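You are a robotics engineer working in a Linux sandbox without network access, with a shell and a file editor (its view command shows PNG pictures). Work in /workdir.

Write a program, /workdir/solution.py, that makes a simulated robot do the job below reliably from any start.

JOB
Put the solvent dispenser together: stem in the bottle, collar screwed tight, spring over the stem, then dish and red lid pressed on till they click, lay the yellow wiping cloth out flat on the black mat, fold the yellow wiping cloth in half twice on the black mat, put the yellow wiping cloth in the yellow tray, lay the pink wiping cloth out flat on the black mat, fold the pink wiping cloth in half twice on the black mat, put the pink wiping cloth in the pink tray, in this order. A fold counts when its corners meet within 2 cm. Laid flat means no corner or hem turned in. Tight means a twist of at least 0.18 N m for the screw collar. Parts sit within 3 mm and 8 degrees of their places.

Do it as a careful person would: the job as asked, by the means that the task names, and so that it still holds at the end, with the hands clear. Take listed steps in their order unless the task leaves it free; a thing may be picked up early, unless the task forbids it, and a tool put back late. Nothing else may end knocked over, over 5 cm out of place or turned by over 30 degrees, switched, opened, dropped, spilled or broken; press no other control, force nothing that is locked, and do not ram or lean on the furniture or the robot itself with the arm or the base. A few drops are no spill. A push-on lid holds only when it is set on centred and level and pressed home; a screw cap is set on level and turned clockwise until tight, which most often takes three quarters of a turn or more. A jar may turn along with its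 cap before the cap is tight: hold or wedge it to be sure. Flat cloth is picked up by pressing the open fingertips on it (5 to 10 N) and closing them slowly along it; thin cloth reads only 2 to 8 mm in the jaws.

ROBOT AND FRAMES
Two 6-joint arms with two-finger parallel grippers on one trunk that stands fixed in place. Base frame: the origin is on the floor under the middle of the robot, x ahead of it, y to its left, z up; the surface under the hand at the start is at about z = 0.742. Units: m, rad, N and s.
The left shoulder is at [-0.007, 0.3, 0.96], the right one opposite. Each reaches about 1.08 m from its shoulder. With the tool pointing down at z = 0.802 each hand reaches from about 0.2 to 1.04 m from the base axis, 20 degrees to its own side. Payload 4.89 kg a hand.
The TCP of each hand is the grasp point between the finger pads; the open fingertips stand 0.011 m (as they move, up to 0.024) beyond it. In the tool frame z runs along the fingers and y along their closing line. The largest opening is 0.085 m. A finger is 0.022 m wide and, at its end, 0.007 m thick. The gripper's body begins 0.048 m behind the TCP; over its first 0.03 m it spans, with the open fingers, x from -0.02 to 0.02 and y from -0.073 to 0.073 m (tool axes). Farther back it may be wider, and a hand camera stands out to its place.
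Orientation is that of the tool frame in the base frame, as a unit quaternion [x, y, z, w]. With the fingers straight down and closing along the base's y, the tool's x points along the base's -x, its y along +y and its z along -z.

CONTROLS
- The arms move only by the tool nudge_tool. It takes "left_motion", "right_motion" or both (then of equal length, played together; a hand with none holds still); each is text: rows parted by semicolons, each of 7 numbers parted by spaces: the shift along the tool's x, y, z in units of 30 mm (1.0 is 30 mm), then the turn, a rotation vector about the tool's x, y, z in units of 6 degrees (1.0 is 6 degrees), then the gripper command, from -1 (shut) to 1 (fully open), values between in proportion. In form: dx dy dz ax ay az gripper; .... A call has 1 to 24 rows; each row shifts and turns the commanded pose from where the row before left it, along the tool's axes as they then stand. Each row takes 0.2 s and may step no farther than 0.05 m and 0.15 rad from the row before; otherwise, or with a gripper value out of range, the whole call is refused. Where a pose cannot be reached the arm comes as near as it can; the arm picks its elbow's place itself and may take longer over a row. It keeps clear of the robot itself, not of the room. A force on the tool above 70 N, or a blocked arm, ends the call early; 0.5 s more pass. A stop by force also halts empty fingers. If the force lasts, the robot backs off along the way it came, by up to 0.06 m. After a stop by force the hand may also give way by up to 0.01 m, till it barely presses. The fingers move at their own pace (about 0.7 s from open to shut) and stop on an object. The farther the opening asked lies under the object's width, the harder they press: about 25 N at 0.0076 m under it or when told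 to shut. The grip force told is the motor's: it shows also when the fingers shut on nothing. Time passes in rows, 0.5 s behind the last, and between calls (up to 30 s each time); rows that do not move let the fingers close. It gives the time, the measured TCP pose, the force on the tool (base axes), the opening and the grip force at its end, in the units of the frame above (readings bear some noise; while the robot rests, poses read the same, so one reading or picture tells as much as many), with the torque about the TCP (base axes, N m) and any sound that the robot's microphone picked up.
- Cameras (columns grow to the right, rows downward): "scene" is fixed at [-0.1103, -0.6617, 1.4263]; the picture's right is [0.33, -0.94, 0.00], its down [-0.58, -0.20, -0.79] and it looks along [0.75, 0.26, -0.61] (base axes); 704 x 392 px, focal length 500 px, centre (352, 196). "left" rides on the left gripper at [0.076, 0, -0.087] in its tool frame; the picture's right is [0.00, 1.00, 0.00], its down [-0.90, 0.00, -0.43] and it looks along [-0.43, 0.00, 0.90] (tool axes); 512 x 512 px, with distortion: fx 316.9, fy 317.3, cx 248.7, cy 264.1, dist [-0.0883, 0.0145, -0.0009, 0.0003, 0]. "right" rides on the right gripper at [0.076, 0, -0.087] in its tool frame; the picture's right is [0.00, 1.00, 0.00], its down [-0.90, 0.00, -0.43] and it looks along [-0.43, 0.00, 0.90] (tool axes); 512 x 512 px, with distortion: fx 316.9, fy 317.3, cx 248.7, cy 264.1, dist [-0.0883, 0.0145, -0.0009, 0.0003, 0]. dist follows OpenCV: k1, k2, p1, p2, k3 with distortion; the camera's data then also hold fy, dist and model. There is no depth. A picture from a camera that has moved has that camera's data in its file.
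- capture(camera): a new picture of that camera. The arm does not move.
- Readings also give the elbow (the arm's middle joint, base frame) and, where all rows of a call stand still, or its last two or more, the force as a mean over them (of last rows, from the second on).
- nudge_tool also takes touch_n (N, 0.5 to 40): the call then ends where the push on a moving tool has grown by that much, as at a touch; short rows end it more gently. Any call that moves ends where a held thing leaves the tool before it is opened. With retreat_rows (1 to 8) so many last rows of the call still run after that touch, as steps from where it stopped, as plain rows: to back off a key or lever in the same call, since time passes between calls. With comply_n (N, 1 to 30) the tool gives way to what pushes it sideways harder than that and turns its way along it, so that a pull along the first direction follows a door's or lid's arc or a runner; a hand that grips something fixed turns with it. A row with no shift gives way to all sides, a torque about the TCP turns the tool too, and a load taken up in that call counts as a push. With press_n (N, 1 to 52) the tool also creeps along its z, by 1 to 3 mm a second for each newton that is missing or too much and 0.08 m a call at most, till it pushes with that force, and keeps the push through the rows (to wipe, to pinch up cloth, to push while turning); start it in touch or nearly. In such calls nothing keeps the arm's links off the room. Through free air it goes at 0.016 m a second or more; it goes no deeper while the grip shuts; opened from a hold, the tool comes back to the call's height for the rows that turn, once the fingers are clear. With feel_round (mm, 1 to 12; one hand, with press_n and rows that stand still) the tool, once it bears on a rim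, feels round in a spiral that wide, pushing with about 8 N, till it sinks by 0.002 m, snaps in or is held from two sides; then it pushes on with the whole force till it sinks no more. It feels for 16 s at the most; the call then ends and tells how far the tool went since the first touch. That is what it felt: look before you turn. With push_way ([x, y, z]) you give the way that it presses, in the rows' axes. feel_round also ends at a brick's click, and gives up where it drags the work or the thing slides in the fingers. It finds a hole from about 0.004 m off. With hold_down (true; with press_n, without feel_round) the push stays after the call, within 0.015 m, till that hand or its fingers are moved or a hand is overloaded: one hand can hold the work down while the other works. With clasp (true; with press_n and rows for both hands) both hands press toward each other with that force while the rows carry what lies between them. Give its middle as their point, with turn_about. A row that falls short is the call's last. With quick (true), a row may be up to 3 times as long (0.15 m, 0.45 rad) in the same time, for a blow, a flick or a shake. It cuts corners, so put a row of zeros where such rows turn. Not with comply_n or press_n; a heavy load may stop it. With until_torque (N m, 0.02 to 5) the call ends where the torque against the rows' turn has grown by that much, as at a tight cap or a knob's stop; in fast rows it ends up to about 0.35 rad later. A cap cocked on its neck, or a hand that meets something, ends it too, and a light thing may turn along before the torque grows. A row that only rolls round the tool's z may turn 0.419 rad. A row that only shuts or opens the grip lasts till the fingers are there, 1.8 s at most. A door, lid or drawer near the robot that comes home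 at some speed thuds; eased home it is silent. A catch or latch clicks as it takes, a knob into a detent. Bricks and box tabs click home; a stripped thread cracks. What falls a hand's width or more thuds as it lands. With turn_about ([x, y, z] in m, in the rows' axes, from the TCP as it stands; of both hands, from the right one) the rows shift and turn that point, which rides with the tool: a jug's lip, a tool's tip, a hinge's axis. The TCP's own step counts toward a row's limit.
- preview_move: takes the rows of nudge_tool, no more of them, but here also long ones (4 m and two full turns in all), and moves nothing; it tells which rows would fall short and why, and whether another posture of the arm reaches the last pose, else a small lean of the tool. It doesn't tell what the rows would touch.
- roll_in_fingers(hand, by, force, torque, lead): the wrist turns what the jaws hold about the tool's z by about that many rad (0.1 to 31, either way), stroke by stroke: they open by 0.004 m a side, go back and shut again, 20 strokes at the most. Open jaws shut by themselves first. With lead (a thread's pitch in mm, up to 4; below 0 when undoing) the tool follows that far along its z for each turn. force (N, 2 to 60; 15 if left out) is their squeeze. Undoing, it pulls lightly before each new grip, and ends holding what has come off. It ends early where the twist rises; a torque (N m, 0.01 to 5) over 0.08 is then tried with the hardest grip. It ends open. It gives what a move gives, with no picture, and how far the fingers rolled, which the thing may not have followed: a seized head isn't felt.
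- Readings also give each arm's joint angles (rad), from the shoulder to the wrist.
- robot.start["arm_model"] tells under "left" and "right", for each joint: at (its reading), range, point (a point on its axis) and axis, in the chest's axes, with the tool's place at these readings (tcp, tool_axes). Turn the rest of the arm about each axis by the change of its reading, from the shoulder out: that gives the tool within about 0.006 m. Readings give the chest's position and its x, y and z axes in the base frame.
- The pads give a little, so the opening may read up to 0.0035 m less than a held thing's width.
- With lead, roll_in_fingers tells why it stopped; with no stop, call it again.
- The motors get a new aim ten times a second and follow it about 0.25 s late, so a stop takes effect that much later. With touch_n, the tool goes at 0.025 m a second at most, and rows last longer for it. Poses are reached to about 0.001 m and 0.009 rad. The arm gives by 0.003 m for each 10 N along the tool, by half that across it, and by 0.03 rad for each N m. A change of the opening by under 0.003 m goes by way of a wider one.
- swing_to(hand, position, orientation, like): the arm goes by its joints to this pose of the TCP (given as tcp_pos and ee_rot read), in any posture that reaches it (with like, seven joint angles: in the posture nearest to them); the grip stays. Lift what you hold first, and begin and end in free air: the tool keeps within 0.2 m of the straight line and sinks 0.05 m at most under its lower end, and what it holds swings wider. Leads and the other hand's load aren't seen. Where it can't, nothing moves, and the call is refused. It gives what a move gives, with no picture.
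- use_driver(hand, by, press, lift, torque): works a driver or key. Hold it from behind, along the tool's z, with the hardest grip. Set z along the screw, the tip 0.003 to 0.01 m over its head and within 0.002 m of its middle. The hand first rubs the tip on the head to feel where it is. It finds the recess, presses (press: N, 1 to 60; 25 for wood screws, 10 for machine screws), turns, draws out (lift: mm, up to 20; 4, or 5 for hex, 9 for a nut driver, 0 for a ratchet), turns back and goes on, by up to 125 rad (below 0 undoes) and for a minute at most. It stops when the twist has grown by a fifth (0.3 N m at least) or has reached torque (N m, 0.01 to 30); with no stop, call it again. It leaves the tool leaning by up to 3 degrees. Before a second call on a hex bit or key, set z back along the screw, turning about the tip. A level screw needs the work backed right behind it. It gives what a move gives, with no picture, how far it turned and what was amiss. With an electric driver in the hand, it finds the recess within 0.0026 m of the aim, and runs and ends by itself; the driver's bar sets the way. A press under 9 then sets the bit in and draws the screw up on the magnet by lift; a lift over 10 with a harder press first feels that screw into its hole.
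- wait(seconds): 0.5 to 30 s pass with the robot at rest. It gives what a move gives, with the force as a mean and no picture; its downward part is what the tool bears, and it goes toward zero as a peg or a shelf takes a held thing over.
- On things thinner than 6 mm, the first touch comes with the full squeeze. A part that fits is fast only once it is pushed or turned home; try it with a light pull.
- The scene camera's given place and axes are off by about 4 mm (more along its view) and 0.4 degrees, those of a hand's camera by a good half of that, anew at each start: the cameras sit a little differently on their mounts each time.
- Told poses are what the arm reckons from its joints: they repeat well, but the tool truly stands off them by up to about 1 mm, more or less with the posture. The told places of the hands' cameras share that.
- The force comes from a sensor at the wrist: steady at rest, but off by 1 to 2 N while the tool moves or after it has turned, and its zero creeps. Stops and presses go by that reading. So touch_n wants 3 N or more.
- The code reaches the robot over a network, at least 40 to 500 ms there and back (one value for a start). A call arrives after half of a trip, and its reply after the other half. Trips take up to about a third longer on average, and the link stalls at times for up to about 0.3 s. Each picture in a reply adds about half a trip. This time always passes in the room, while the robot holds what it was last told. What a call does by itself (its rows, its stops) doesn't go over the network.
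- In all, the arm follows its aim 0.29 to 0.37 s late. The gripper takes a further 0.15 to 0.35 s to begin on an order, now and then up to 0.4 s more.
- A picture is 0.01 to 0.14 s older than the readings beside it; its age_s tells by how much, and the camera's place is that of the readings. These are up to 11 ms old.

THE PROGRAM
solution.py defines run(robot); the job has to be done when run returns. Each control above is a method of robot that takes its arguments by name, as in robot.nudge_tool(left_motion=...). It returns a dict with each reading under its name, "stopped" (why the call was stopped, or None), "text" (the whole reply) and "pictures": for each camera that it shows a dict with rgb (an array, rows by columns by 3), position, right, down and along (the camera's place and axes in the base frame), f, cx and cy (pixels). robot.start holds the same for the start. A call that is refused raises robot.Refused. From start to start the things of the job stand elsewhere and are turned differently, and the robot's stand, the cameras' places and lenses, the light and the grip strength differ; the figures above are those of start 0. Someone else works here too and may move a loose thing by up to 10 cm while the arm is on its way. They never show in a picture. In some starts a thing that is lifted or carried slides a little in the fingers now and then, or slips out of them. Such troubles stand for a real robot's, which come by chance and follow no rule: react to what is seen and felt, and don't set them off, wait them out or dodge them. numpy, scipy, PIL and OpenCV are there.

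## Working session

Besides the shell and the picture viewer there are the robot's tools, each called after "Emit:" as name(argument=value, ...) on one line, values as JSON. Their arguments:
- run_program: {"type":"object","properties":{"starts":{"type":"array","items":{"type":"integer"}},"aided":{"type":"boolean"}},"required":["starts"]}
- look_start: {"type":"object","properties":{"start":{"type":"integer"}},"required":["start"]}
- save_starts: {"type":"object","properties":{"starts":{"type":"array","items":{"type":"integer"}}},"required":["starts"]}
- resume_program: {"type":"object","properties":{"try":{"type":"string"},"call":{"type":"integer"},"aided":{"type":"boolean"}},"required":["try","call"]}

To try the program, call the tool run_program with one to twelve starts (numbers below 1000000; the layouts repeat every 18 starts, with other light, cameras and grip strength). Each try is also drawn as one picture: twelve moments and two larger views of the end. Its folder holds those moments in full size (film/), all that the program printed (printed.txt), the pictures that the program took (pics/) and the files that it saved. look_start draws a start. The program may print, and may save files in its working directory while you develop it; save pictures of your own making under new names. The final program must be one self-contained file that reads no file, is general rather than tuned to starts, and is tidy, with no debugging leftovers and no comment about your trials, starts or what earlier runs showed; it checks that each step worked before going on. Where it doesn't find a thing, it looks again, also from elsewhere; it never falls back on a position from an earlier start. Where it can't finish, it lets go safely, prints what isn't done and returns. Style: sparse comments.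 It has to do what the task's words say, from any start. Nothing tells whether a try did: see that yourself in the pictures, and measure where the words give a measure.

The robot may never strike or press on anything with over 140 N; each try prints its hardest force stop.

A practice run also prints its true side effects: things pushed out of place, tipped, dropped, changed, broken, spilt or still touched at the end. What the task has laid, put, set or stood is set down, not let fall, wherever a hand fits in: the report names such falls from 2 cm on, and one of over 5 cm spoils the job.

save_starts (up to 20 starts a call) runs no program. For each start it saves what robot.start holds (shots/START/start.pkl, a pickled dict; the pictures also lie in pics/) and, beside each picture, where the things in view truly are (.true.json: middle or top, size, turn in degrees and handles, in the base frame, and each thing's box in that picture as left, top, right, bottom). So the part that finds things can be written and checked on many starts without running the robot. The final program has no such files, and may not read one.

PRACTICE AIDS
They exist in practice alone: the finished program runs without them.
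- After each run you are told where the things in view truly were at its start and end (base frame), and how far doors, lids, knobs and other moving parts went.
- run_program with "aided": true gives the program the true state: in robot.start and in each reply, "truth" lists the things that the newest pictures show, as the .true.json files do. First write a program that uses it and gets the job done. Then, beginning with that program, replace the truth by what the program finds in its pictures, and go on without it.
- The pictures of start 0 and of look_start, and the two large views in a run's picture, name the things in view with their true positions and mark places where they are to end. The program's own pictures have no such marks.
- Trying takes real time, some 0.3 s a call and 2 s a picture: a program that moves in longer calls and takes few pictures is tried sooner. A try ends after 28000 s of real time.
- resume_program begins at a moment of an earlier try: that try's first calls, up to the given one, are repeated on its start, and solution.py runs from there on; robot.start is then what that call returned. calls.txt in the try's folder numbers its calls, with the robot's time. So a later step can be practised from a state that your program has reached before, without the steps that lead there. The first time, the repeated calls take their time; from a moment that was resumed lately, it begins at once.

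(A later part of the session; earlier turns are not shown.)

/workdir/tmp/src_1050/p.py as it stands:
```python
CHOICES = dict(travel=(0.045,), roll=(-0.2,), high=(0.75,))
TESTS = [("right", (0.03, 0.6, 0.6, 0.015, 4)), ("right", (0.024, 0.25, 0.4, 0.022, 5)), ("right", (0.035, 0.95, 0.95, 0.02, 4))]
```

```bash
cd /workdir && ls && wc -l src/*.py && cat build.sh && cat t9.py
```

```text
__pycache__
build.sh
cam.py
lay.py
mock.py
mont.py
off.py
pics
r.sh
r2.py
runs
shots
sol_032.py
solution.py
src
start0
story.py
t2.py
t3.py
t4.py
t5.py
t6.py
t7.py
t8.py
t9.py
t_see.py
tmp
toy
z1.py
z10.py
z11.py
z12.py
z13.py
z14.py
z15.py
z16.py
z17.py
z18.py
z19.py
z2.py
z20.py
z21.py
z22.py
z23.py
z24.py
z25.py
z26.py
z27.py
z3.py
z4.py
z5.py
z6.py
z7.py
z8.py
z9.py
   189 src/base.py
    88 src/c0.py
    58 src/cdbg.py
   515 src/cloth.py
   204 src/csee.py
    86 src/dbg.py
   428 src/disp.py
    30 src/main.py
     1 src/p.py
   141 src/rig.py
   237 src/see.py
    53 src/x1.py
    37 src/x10.py
   115 src/x11.py
    23 src/x12.py
    13 src/x13.py
    83 src/x14.py
   122 src/x2.py
   109 src/x3.py
     9 src/x4.py
    15 src/x5.py
    69 src/x6.py
   116 src/x7.py
    49 src/x8.py
    98 src/x9.py
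  2888 total
#!/bin/bash
# usage: build.sh part1 part2 ...   (concatenates src/*.py into solution.py)
cd /workdir; : > solution.py; for p in "$@"; do cat src/$p.py >> solution.py; done; python3 -m py_compile solution.py && wc -l solution.py
from mock import *
ns=src('base','see','csee','rig','dbg','cdbg','disp','cloth','main','p'); globals().update(ns)
for k in ('keep','draw','scene','flip','peek_tray','corners_now','save'): ns[k]=lambda *a,**k:None
ns['log']=print
class O:
    whole=True
    def __init__(s,c,w,d,a=0):
        s.q=c+np.array([(-d/2,w/2,0),(-d/2,-w/2,0),(d/2,-w/2,0),(d/2,w/2,0)])@turn(UP*a).T; s.middle=c
    def box(s): return s.q
    def outset(s,p): return .014
mat=vec(.65,-.485,.742); r=Fake(13,'/workdir/runs/016_start162/s27_lay3.png'); os.chdir('/workdir/tmp/m')
rig=Rig(r); rig.wall=mat[0]+.445; c=Cloth(rig,mat,'yellow',[]); c.look(mat,1.0)
o=O(mat-vec(.05,0,0),.278,.139,.05)
print(c.scoop(o,.045,.0025,16,.001), c.turn_over(o,.045))
o=O(mat,.278,.278,.05)
for k in o.box()[2:]: c.rub_out(o,k)
c.tray=Tray(O(mat+vec(.2,-.29,0),.19,.19,.1).q)
peek(c,c.tray.middle+vec(.07,.07,0),'tray'); peek(c,mat+vec(.02,.14,0),'mat')
clear_hands(rig); print(rig.pose('left')[0],rig.pose('right')[0])
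```

```bash
cd /workdir && cat src/cloth.py
```

```text
TIP = tip_length(0)
SIDE_PITCH = math.radians(68)
SIDE_YAW = {"left": -1.35, "right": 1.2}
HOOK = vec(0.53, -0.04, 0)
HANG_Z = 0.915
AHEAD = vec(1, 0, 0)
LEFT = vec(0, 1, 0)
STILL = np.zeros(3)
HALF = CLOTH_SIDE / 2
SCOOP_ROLL = 0.25
MEET = 0.019
PARK = {"left": (vec(0.45, 0.15, 1.0), down(-1.1, 0.3), GAP_MAX), "right": (vec(0.5, -0.7, 1.05), down(), GAP_MAX)}


class Cloth:
    """Lays one cloth out, folds it and puts it in its tray."""

    def __init__(self, rig, mat, colour, obstacles):
        self.rig, self.mat, self.colour, self.obstacles = rig, mat, colour, obstacles
        self.tray = None
        self.picks = self.misses = self.relays = 0

    def tip(self, hand):
        p, R = self.rig.pose(hand)
        return p + R[:, 2] * TIP

    def holds(self, hand):
        return self.rig.opening[hand] == 0 and self.rig.gap(hand) > 0.0005

    def reach(self, hand, tip, R, square=False, then=STILL):
        """The pose that puts the shut fingertips at tip, leant outward as far as needed; square keeps both level."""
        out = tip - self.rig.kin[hand].point[0]
        for angle in np.radians(np.arange(0, 60, 3)):
            leant = lean(R, R[:, 0] * (R[:, 0] @ out) if square else out, angle)
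            p = tip - leant[:, 2] * TIP
            if self.rig.reaches(hand, p, leant) and (then is STILL or self.rig.reaches(hand, p + then, leant)):
                return p, leant
        raise Trouble("a place is out of reach")

    def carry(self, paths, **options):
        """Moves hands that hold the cloth."""
        rig = self.rig
        holding = [h for h in paths if rig.opening[h] == 0]
        if rig.play(paths, **options) or rig.short or not all(self.holds(h) for h in holding):
            raise Trouble("the %s cloth was not carried to its place" % self.colour)

    def look(self, centre, z):
        rig = self.rig
        eye = rig.leaning("right", at(centre + AHEAD * 0.065, z), down(0, -0.15))
        rig.play({"left": [(PARK["left"][0] + LEFT * max(0.0, centre[1] + 0.25),) + PARK["left"][1:]], "right": [eye + (GAP_MAX,)]})
        return rig.look("right")

    def locate_tray(self):
        spots = [self.mat + vec(dx, dy, 0) for dx, dy in ((0.05, -0.29), (0.18, -0.29), (-0.08, -0.29), (0.05, -0.15), (0.05, 0.3))]
        for spot, z in ([(self.tray.middle, 0.99)] if self.tray else []) + [(spot, 1.14) for spot in spots]:
            tray = find_tray(self.look(spot, z), self.colour, spot)
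            if tray and z < 1.1 and norm(tray.middle - spot) < 0.03:
                self.tray = tray
                keep(self.rig, "tray")  #D
                return
            if tray:
                self.tray = find_tray(self.look(tray.middle, 0.99), self.colour, tray.middle) or tray
                return
        if self.tray is None:
            raise Trouble("the %s tray was not found" % self.colour)

    def locate(self, *spots):
        """The cloth's outline, looked for at the spots and then all over the table."""
        spots += tuple(self.mat + vec(dx, dy, 0) for dx, dy in ((0, 0), (0.06, 0.3), (0.22, 0.25), (0.05, -0.25), (0.25, -0.1), (-0.05, 0.5)))
        for spot in spots:
            outline = find_cloth(self.look(spot, 1.12), self.colour, spot, self.tray)
            if outline and (not outline.whole or norm(outline.middle - spot) > 0.15):
                outline = find_cloth(self.look(outline.middle, 1.12), self.colour, outline.middle, self.tray)
            if outline:
                return outline
        return None

    def set_on(self, spots, opening):
        """Sets each hand's fingertips down at its (spot, orientation, shift to come)."""
        rig = self.rig
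        low = {}
        for hand, (spot, R, shift) in spots.items():
            p, R = self.reach(hand, at(spot, MAT_Z), R, opening > 0, shift)
            low[hand] = p + UP * (0.001 + 0.011 * abs(R[2, 0])) + R[:, 2] * (TIP - tip_length(opening)), R
        if rig.play({h: [(p + UP * 0.09, R, opening), (p + UP * 0.025, R)] for h, (p, R) in low.items()}) or rig.short:
            raise Trouble("the %s cloth was not reached" % self.colour)
        rig.play({h: [pose] for h, pose in low.items()}, step=0.01, touch_n=8)

    def rise(self, hands, *heights):
        rig = self.rig
        rig.play({h: [self.reach(h, self.tip(h) + UP * up, rig.pose(h)[1]) for up in heights] for h in hands})

    def pinch(self, spots, opening):
        """Pinches the cloth up at each hand's (spot, orientation, drift while closing); true if all hold it."""
        rig = self.rig
        self.set_on(spots, opening)
        poses = {h: rig.pose(h) + (spots[h][2],) for h in spots}
        rig.play({h: [(p + drift * k, R, opening * (1 - k)) for k in (0, 0, 0.2, 0.4, 0.6, 0.8, 1, 1, 1)]
                  for h, (p, R, drift) in poses.items()}, press_n=7)
        log("closed", opening, [rig.gap(h) for h in spots], rig.now["time_s"])  #D
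        self.rise(spots, 0.012)
        log("pinched", [rig.gap(h) for h in spots])  #D
        if all(rig.gap(hand) > 0.0012 for hand in spots):
            return True
        self.let_go({h: -s[2] for h, s in spots.items()}, opening)
        return False

    def wipe(self, spots, force=4):
        """Draws the cloth along under each hand's shut fingertips: (spot, orientation, shift)."""
        rig = self.rig
        self.set_on(spots, 0)
        poses = {h: rig.pose(h) + (spots[h][2],) for h in spots}
        rig.play({h: [(p, R), (p, R), (p + shift, R)] for h, (p, R, shift) in poses.items()}, step=0.008, press_n=force)
        self.rise(spots, 0.02, 0.16)

    def let_go(self, shifts, opening, **options):
        rig = self.rig
        poses = {h: rig.pose(h) + (shift,) for h, shift in shifts.items()}
        rig.play({h: [(p + shift * k, R, opening * min(k, 1)) for k in (0.2, 0.4, 0.6, 0.8, 1, 1.15)]
                  for h, (p, R, shift) in poses.items()}, **options)
        self.rise(shifts, 0.03, 0.15)

    def set_down(self):
        """Lays the cloth on the mat if a hand still holds it, and clears the hands."""
        rig = self.rig
        holders = [h for h in HANDS if self.holds(h)][-1:]
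        for hand in HANDS:
            if hand not in holders:
                rig.grip(hand, max(rig.opening[hand], 0.04))
                self.rise([hand], max(0.005, 0.95 - self.tip(hand)[2]))
                rig.move(hand, PARK[hand])
        for hand in holders:
            end = self.mat + vec(-0.08, 0.09, 0)
            R = down(-1.1 if hand == "left" else 0.0)
            self.rise([hand], max(0.005, 1.08 - self.tip(hand)[2]))
            rig.move(hand, *[self.reach(hand, end + AHEAD * back + UP * up, R) for back, up in ((0.12, 0.35), (0.06, 0.15), (0, 0.018))])
            self.let_go({hand: STILL}, 0.05)

    def station(self, hand, away=0.21, z=0.96):
        return at(HOOK - heading(SIDE_YAW[hand]) * away, z), down(SIDE_YAW[hand], SIDE_PITCH), GAP_MAX

    def scan(self, taker, holder):
        """Turns the hanging cloth before the taker's camera."""
        rig = self.rig
        z = rig.pose(holder)[0][2]
        for _ in range(4):
            self.carry({holder: [(at(HOOK, z), down(-1.2))], taker: [self.station(taker)]})
            view = rig.look(taker)
            mask, low = hanging_mask(view, self.colour, HOOK)
            if mask is not None and (abs(low[2] - HANG_Z) < 0.02 or z in (1.06, 1.31)):
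                break
            z = float(np.clip(z - 0.1 if mask is None else z + HANG_Z - low[2], 1.06, 1.31))
        else:
            raise Trouble("the hanging cloth is not seen")
        sights = [(view, mask, -1.2)]
        for yaw in (-0.4, 0.4, 1.2):
            self.carry({holder: [(at(HOOK, z), down(yaw))] * 2}, swing=0.14)
            view = rig.look(taker)
            sights.append((view, hanging_mask(view, self.colour, HOOK)[0], yaw))
        hull = Hull(HOOK, [s for s in sights if s[1] is not None], low[2])
        if hull.low is None:
            raise Trouble("the hanging cloth is not seen")
        log("scan", taker, "len", self.tip(holder)[2] - hull.low, rig.now["time_s"])  #D
        return hull

    def take(self, taker, holder, hull, up, misses):
        """Grips the hanging cloth at its hem, that far over its lowest corner; after misses, deeper and at a slant."""
        rig = self.rig
        way = heading(SIDE_YAW[taker])
        ends = hull.ends(hull.low + max(up, 0.025))
        lowest = np.mean(hull.ends(hull.low), 0)

        def yaw_for(near, far):
            return wrap(bearing(way) - bearing(far - near))

        def cost(pair):
            awkward = abs(yaw_for(*pair) - 0.25 * SIDE_YAW[holder])
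            return awkward + 99 * (awkward > 2.4) + 100 * norm(pair[0] - lowest) * (up < 0.03)

        near, far = min((ends, ends[::-1]), key=cost)
        yaw = yaw_for(near, far)
        yaw -= math.copysign(0.7, yaw) * (misses == 2)
        aim, depth = (near, 0.024) if up > 0.03 else (lowest, 0.017)
        R = down(SIDE_YAW[taker], SIDE_PITCH)
        goal = at(HOOK + turn(UP * yaw) @ aim, hull.low + up + 0.003 * misses) + way * (depth + 0.011 * misses) - R[:, 2] * TIP
        lowest = at(HOOK + turn(UP * yaw) @ lowest, hull.low)
        self.carry({holder: [(rig.pose(holder)[0], down(yaw))] * 4, taker: [(goal - way * 0.1, R, min(GAP_MAX, (0.06 if up > 0.03 else 0.045) + 0.02 * misses))] * 4})
        view = rig.look(taker)
        seen = hanging_mask(view, self.colour, lowest)[1]
        if seen is not None and norm(seen - lowest) < 0.06:
            goal = goal + (seen - lowest) * (1 if up < 0.03 else UP)
        flip(rig, self.colour, view, "pre", view.project(goal + R[:, 2] * TIP))  #D
        rig.move(taker, (goal - way * 0.08, R), (goal, R), step=0.03)
        gap = rig.grip(taker, 0)
        log("took", taker, up, gap, rig.now["time_s"])  #D
        if gap < 0.0008:
            rig.move(taker, (goal - way * 0.12, R, GAP_MAX))
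        return gap >= 0.0008

    def level(self, middle, Rl, Rr, slack):
        """Brings both hands, which hold the cloth, side by side."""
        left, right = self.tip("left"), self.tip("right")
        span = norm(left - right) - slack
        paths = {h: [] for h in HANDS}
        for t in (0.3, 0.65, 1):
            centre = (left + right) / 2 * (1 - t) + middle * t
            side = unit(unit(left - right) * (1 - t) + LEFT * t) * span / 2
            for h, R, k in zip(HANDS, (Rl, Rr), (1, -1)):
                paths[h].append(self.reach(h, centre + side * k, down(*(angles(self.rig.pose(h)[1]) * (1 - t) + angles(R) * t))))
        self.carry(paths)

    def hand_over(self, taker, holder):
        rig = self.rig
        self.level(at(HOOK, 1.15), down(-1.1, 0.6), down(1.1, 0.6), 0.015)
        rig.grip(holder, GAP_MAX)
        p, R = rig.pose(holder)
        rig.move(holder, (p - R[:, 2] * 0.06, R))
        self.carry({holder: [self.station(holder, 0.25, 1.0)], taker: [(at(HOOK, 1.27), down(-1.2))]})

    def stretch(self, most):
        """Draws the hands apart till the cloth is taut; returns their distance."""
        rig = self.rig
        way = self.tip("left") - self.tip("right")
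        shift = unit(way) * max(most - norm(way), 0.002) / 2
        (pl, Rl), (pr, Rr) = rig.pose("left"), rig.pose("right")
        taut = rig.play({"left": [(pl + shift, Rl)], "right": [(pr - shift, Rr)]}, step=0.003, touch_n=3)
        log("stretch", norm(way), norm(self.tip("left") - self.tip("right")), bool(taut), [rig.gap(h) for h in HANDS])  #D
        return norm(self.tip("left") - self.tip("right")) - 0.006 * bool(taut)

    def spread(self, ends, way, depth, drag, last):
        """Lays down what hangs that deep from the hands, drawing them along way to their (tip, orientation) in ends."""
        run = depth + drag
        path = [(-way * back, up) for back, up in ((run, depth + 0.035), (run - 0.02, depth), (run - depth * 0.55, depth * 0.45))]
        self.carry({h: [self.reach(h, at(tip + shift, MAT_Z + up), R) for shift, up in path + last[h]]
                    for h, (tip, R) in ends.items()}, step=0.035)

    def pick_up(self, outline):
        """Lifts the cloth by its sharpest corner, later by its nearest one, or else out of the tray."""
        grips = []
        for _, p, into, angle in sorted(outline.corners(), key=lambda k: k[1][0] if self.picks else k[3]) if outline else ():
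            spot, R = p + into * 0.04, down(wrap(2 * bearing(into)) / 2)
            room = clearance(at(spot, MAT_Z + TIP) + hand_points(0.05) @ R.T, self.obstacles + self.tray.rim())
            if room > 0.01 and outline.inset(spot) > 0.008 and spot[0] > self.mat[0] - HALF - 0.035:
                grips.append((spot, R))
        grips.append((outline.middle, down()) if outline else (self.tray.middle, down(self.tray.skew)))
        spot, R = grips[self.misses % len(grips)]
        draw(self.rig, self.colour, outline, "heap", [spot])  #D
        if not self.pinch({"right": (spot, R, STILL)}, 0.05):
            self.misses += 1
            return False
        self.picks, self.misses = self.picks + 1, 0
        above = at((spot + self.mat + vec(-0.1, 0.15, 0)) / 2, 1.17)
        self.carry({"right": [self.reach("right", at(spot, 0.92 if outline else 1.08), R),
                              self.reach("right", above, down(angles(R)[0] / 2 - 0.6)), (at(HOOK, 1.2), down(-1.2))]})
        return True

    def untangle(self):
        """Passes the hanging cloth from corner to corner, then lays it down doubled, with one hem lying free."""
        holder, taker = "right", "left"
        passes = misses = 0
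        while misses < 4:
            hull = self.scan(taker, holder)
            last = holder == "left" and (self.tip(holder)[2] - hull.low > 0.255 or passes > 2)
            if not self.take(taker, holder, hull, 0.07 if last else 0.014, misses):
                misses += 1
            elif last:
                break
            else:
                self.hand_over(taker, holder)
                holder, taker, passes, misses = taker, holder, passes + 1, 0
        else:
            raise Trouble("no corner of the %s cloth was caught" % self.colour)
        Rl, Rr = down(-1.1, 0.55), down(1.1, 0.55)
        self.level(at(self.mat + vec(-0.1, 0.1, 0), 1.08), Rl, Rr, -0.01)
        side = LEFT * self.stretch(0.35) / 2
        end = self.mat + vec(0.08, 0.05, 0)
        last = {h: [(-AHEAD * 0.035, 0.03), (STILL, 0.012)] for h in HANDS}
        self.spread({"left": (end + side, Rl), "right": (end - side, Rr)}, AHEAD, 0.22, 0.025, last)
        self.let_go({"left": LEFT * 0.02, "right": -LEFT * 0.02}, 0.05)

    def relay(self, left, right, open_already):
        """Takes the near hem at its ends, lets the cloth hang from it and lays it on the mat."""
        along = unit(at(right - left, 0))
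        into = np.cross(UP, along)
        opening = 0.032
        inward = np.clip((norm(right - left) - 0.185) / 2, 0.014, (0.04 if open_already else 0.02, 0.04))
        spots = {h: (corner + into * (0.006 + opening / 2) + along * k * shift, down(bearing(along * k)), into * opening / 2)
                 for h, corner, k, shift in zip(HANDS, (left, right), (1, -1), inward)}
        if not self.pinch(spots, opening):
            return False
        Rl, Rr = down(-math.pi / 2), down(math.pi / 2)
        self.level(at(self.mat + vec(0.0, 0.03, 0), 1.04), Rl, Rr, 0.0)
        side = LEFT * self.stretch(norm(self.tip("left") - self.tip("right")) + 0.05) / 2
        inset = 0.006 + opening
        end = self.mat + vec(inset - HALF - 0.022, (inward[1] - inward[0]) / 2, 0)
        last = {h: [(AHEAD * 0.002, 0.025), (AHEAD * 0.014, 0.004)] for h in HANDS}
        self.spread({"left": (end + side, Rl), "right": (end - side, Rr)}, -AHEAD, CLOTH_SIDE - inset - 0.005, 0.025, last)
        self.let_go({h: -AHEAD * 0.034 for h in HANDS}, opening, press_n=3)
        return True

    def unroll(self, outline):
        """Draws the cloth away by its far corners, which unrolls the near hem."""
        nl, nr, fr, fl = outline.box()
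        across, ahead = unit(fl - fr), unit(fl - nl)
        spots = {}
        for h, corner, k in (("left", fl, 1), ("right", fr, -1)):
            shift = AHEAD * np.clip(self.mat[0] + 0.165 - corner[0], 0.01, 0.075)
            spots[h] = corner - across * k * 0.03 - ahead * 0.022, down(-0.6 * k), shift
        log("unroll", [s[2][0] for s in spots.values()])  #D
        self.wipe(spots)

    def on_mat(self, outline):
        return outline.whole and np.abs(outline.points - self.mat)[:, :2].max() < MAT_SIDE / 2 + 0.004

    def lies_flat(self, outline):
        """Whether no corner or hem is turned in; a tip that stays curled however it is laid may stand a little short."""
        if outline.area < 0.9 * CLOTH_SIDE ** 2 or not self.on_mat(outline):
            return False
        curl = 0.0015 * np.clip(self.relays - 1, 0, 3)
        log("nicks", [round(1000 * outline.outset(tip)) for tip in outline.tips()])  #D
        return outline.misfit(CLOTH_SIDE, CLOTH_SIDE) < 0.0135 + curl / 2 and max(map(outline.outset, outline.tips())) < 0.009 + curl

    def lay_flat(self, outline, relays):
        just_laid = False
        for _ in range(40):
            draw(self.rig, self.colour, outline, "lay")  #D
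            self.rig.check_time()
            if outline and self.lies_flat(outline):
                return outline
            spread = outline.area / CLOTH_SIDE ** 2 if outline else 0
            hems = outline.hems() if spread > 0.44 and norm((outline.middle - self.mat)[:2]) < 0.15 else []
            log("hems", [round(float(h[0]), 1) for h in hems], "spread", spread, self.rig.now["time_s"])  #D
            if just_laid and spread > 0.8:
                self.unroll(outline)
                just_laid = False
            elif hems and hems[0][0] < 6 and relays < (4 if spread > 0.8 else 2):
                relays += 1
                just_laid = self.relay(*hems[0][1:], spread > 0.8)
                self.relays += just_laid
            else:
                relays, just_laid = 0, False
                if self.pick_up(outline):
                    self.untangle()
            outline = self.locate()
        raise Trouble("the %s cloth could not be laid flat" % self.colour)

    def folded(self, centre, width, slack):
        """The outline of the cloth, which has to lie folded to that width."""
        outline = find_cloth(self.look(centre, 1.04 if width > HALF else 0.98), self.colour, centre, self.tray)
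        draw(self.rig, self.colour, outline, "fold%d" % (1 + (width == HALF)))  #D
        if outline is None or outline.fold_misfit(width, HALF) > slack or not self.on_mat(outline):
            raise Trouble("the corners of the %s cloth do not meet" % self.colour)
        return outline

    def fold_across(self, outline):
        """Lifts the cloth by its middle line, so that it hangs doubled, and lays it down that way."""
        nl, nr, fr, fl = outline.quad()
        # A slight slant lets the lower layer stand out on the right, where it is scooped up next.
        left, right = (nl + fl) / 2 + AHEAD * 0.0035, (nr + fr) / 2
        across = unit(left - right)
        if not self.pinch({"left": (left - across * 0.025, down(bearing(-across)), STILL),
                           "right": (right + across * 0.025, down(bearing(across)), STILL)}, 0.04):
            raise Trouble("the %s cloth was not pinched up" % self.colour)
        side = LEFT * (norm(self.tip("left") - self.tip("right")) + 0.003) / 2
        Rl, Rr = down(-math.pi / 2), down(math.pi / 2)
        self.level(at((left + right) / 2, MAT_Z + 0.165), Rl, Rr, -0.003)
        scene(self.rig, self.colour, "hang")  #D
        end = self.mat + vec(-0.1, 0.015, 0)
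        last = {h: [(AHEAD * 0.035, 0.03), (STILL, 0.008)] for h in HANDS}
        self.spread({"left": (end + side, Rl), "right": (end - side, Rr)}, -AHEAD, 0.118, 0.075, last)
        self.let_go({h: -AHEAD * 0.026 for h in HANDS}, 0.03)
        return self.folded(end + AHEAD * 0.05, CLOTH_SIDE, 0.013)

    def scoop(self, outline, travel, lift, force, least):
        """Pushes the right edge up against a finger that stands by lift over the mat; true if the jaws then hold that much."""
        rig = self.rig
        nl, nr, fr, fl = outline.box()
        edge, into = (nr + fr) / 2, unit(nl + fl - nr - fr)

        def pose(k, z):
            opening = travel * (1 - k)
            roll = min(SCOOP_ROLL, lift / (opening + 0.007))
            R = lean(down(bearing(into) - math.pi / 2), into, roll)
            pad = at(edge + into * (travel * k - 0.006), z + 0.007 * math.sin(roll))
            return pad + R[:, 1] * opening / 2 - R[:, 2] * tip_length(opening), R, opening

        p, R, _ = pose(0, MAT_Z)
        rig.move("right", (p + UP * 0.07, R, travel), (p + UP * 0.015, R))
        rig.move("right", (p - UP * 0.004, R), step=0.005, touch_n=5)
        z = MAT_Z + rig.pose("right")[0][2] - p[2]
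        for shares in ((0, 0, 0), (0.17, 0.33, 0.5), (0.67, 0.83, 1, 1, 1)):
            rig.move("right", *[pose(k, z) for k in shares], press_n=force)
            z += rig.pose("right")[0][2] - pose(shares[-1], z)[0][2]
        log("scooped", travel, rig.gap("right"), z - MAT_Z, rig.now["time_s"])  #D
        if rig.gap("right") > least:
            return True
        rig.move("right", *[pose(k, z) for k in (0.8, 0.6, 0.4, 0.2, 0, 0)], press_n=3)
        self.rise(["right"], 0.03, 0.12)
        return False

    def turn_over(self, outline, travel):
        """Takes the scooped edge over to the left one; if the lower layer stays behind, lays it back instead."""
        rig = self.rig
        nl, nr, fr, fl = outline.box()
        middle, way = (nl + nr + fr + fl) / 4, unit(nl + fl - nr - fr)
        radius = norm(nl - nr) / 2 - travel + 0.006

        def arc(*steps):
            for k in np.array(steps) / 18:
                R = lean(down(bearing(way) - math.pi / 2), way, SCOOP_ROLL - 0.55 * k)
                tip = middle - way * (radius - 0.003 * k) * math.cos(k * math.pi) + UP * (0.8 * radius * math.sin(k * math.pi) + 0.004 + 0.011 * k)
                yield tip - R[:, 2] * TIP, R

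        self.carry({"right": list(arc(1, 2, 4, 6, 8))})
        view = rig.look("right")
        keep(rig, "mid")  #D
        corner = [[fr + way * a + unit(nr - fr) * b for a in np.linspace(0.015, 0.05, 8)] for b in np.linspace(0, 0.03, 7)]
        behind = view.sample(getattr(view.shades, self.colour), corner).mean() > 0.2
        log("behind", behind)  #D
        if behind:
            self.carry({"right": list(arc(6, 4, 2, 1))})
            R = rig.pose("right")[1]
            self.carry({"right": [((nr + fr) / 2 - way * 0.002 + UP * 0.006 - R[:, 2] * TIP, R)]}, step=0.015)
            self.let_go({"right": -way * 0.016}, 0.03)
            return False
        self.carry({"right": list(arc(10, 12, 14, 16, 17, 18))})
        p, R = rig.pose("right")
        drift = (way + UP * 2 * abs(R[2, 1])) * 0.015
        rig.move("right", *[(p + drift * k, R, 0.03 * k) for k in (0.25, 0.5, 0.75, 1, 1)])
        rig.move("right", (p + drift + way * 0.045, R), (p + drift + way * 0.05 + UP * 0.08, R), step=0.012)
        self.rise(["right"], 0.06)
        return True

    def corners_meet(self, near, skew, hidden=()):
        """Looks closely at the open corner of the cloth, folded twice; hidden are corners known to lie underneath."""
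        rig = self.rig
        yaw = skew - math.pi / 2
        rig.move("right", rig.leaning("right", at(near + heading(yaw) * 0.05 - AHEAD * 0.01, 0.83), down(yaw)) + (GAP_MAX,))
        view = rig.look("right")
        keep(rig, "trayside" if self.tray.beyond(near) < 0 else "matside")  #D
        corners = np.array(list(layer_corners(view, self.colour, near, skew, self.tray)) + list(hidden))[:, :2]
        apart = np.linalg.norm(corners[:, None] - corners, axis=-1).max()
        packet(self, "tray" if self.tray.beyond(near) < 0 else "mat", corners, apart)  #D
        return apart < MEET and norm(corners[0] - near[:2]) < 0.035

    def fold_along(self, outline):
        """Folds the right half onto the left one."""
        for travel in (0.052, 0.056, 0.049):
            if self.scoop(outline, travel, 0.0025, 16, 0.001) and self.turn_over(outline, travel):
                break
            outline = self.folded(outline.middle, CLOTH_SIDE, 0.014)
        else:
            raise Trouble("the edge of the %s cloth was not caught" % self.colour)
        under = [outline.quad()[3]]
        outline = self.folded(outline.middle + LEFT * HALF / 2, HALF, 0.02)
        if self.corners_meet(outline.box()[3], 0.0, under):
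            return outline
        outline = self.settle(outline)
        if self.corners_meet(outline.box()[3], 0.0):
            return outline
        raise Trouble("the corners of the %s cloth do not meet" % self.colour)

    def catch(self, outline):
        """Takes the folded cloth by its last fold; returns how far the fingers went for it."""
        for travel in (0.035, 0.04, 0.045):
            if self.scoop(outline, travel, 0.015, 8, 0.0022):
                return travel
            outline = self.folded(outline.middle, HALF, 0.02)
        raise Trouble("the folded %s cloth was not caught" % self.colour)

    def settle(self, outline):
        """Lifts the folded cloth and draws it along the mat, which smooths its layers."""
        log("settle")  #D
        self.catch(outline)
        tip, R = at(self.tip("right"), MAT_Z), down(angles(self.rig.pose("right")[1])[0])
        self.carry({"right": [self.reach("right", tip + vec(0, -aside, up), R) for aside, up in ((0, 0.015), (0.01, 0.07), (0.05, 0.07), (0.094, 0.03), (0.09, 0.01))]}, step=0.025)
        self.let_go({"right": -LEFT * 0.014}, 0.03)
        return self.folded(outline.middle - LEFT * 0.09, HALF, 0.016)

    def stow(self, outline):
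        """Draws the folded cloth by its last fold over the rim into the tray."""
        rig = self.rig
        self.locate_tray()
        travel = self.catch(outline)
        tip, way = at(self.tip("right"), MAT_Z), heading(self.tray.skew - math.pi / 2)
        end = self.tray.middle + way * (HALF / 2 - travel + 0.012)
        gate = self.tray.middle - way * (TRAY_SIDE / 2 + 0.03)
        yaw = angles(rig.pose("right")[1])[0]
        tail = tip + heading(yaw + math.pi / 2) * 0.08
        path = [(tip + UP * 0.015, yaw)]
        curve = [tip * (1 - t) ** 2 + (gate - way * 0.09) * 2 * t * (1 - t) + gate * t * t for t in np.linspace(0.1, 1, 10)]
        for k, p in enumerate(curve + [gate + way * 0.03, gate + way * 0.06]):
            tail = p + unit(tail - p) * 0.08
            path.append((at(p, MAT_Z + min(0.07, 0.04 + 0.02 * k)), bearing(p - tail) + math.pi / 2))
        path += [(end + way * beyond + UP * up, self.tray.skew) for beyond, up in ((-0.04, 0.05), (0.004, 0.03), (0, 0.012))]
        self.carry({"right": [self.reach("right", p, down(yaw)) for p, yaw in path]}, step=0.025)
        self.let_go({"right": way * 0.014}, 0.03)
        self.locate_tray()
        if not self.corners_meet(self.tray.middle + turn(UP * self.tray.skew) @ vec(0.07, 0.07, 0), self.tray.skew):
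            raise Trouble("the %s cloth does not lie folded in its tray" % self.colour)

    def put_away(self):
        for attempt in range(10):
            try:
                self.locate_tray()
                outline = self.locate(self.mat + vec(0.06, 0.3, 0)) if attempt == 0 else self.locate()
                return self.stow(self.fold_along(self.fold_across(self.lay_flat(outline, 2 * (attempt > 0)))))
            except Trouble as trouble:
                log("TROUBLE", trouble, self.rig.now["time_s"])  #D
                why = trouble
                self.set_down()
                self.rig.check_time()
        raise why
```

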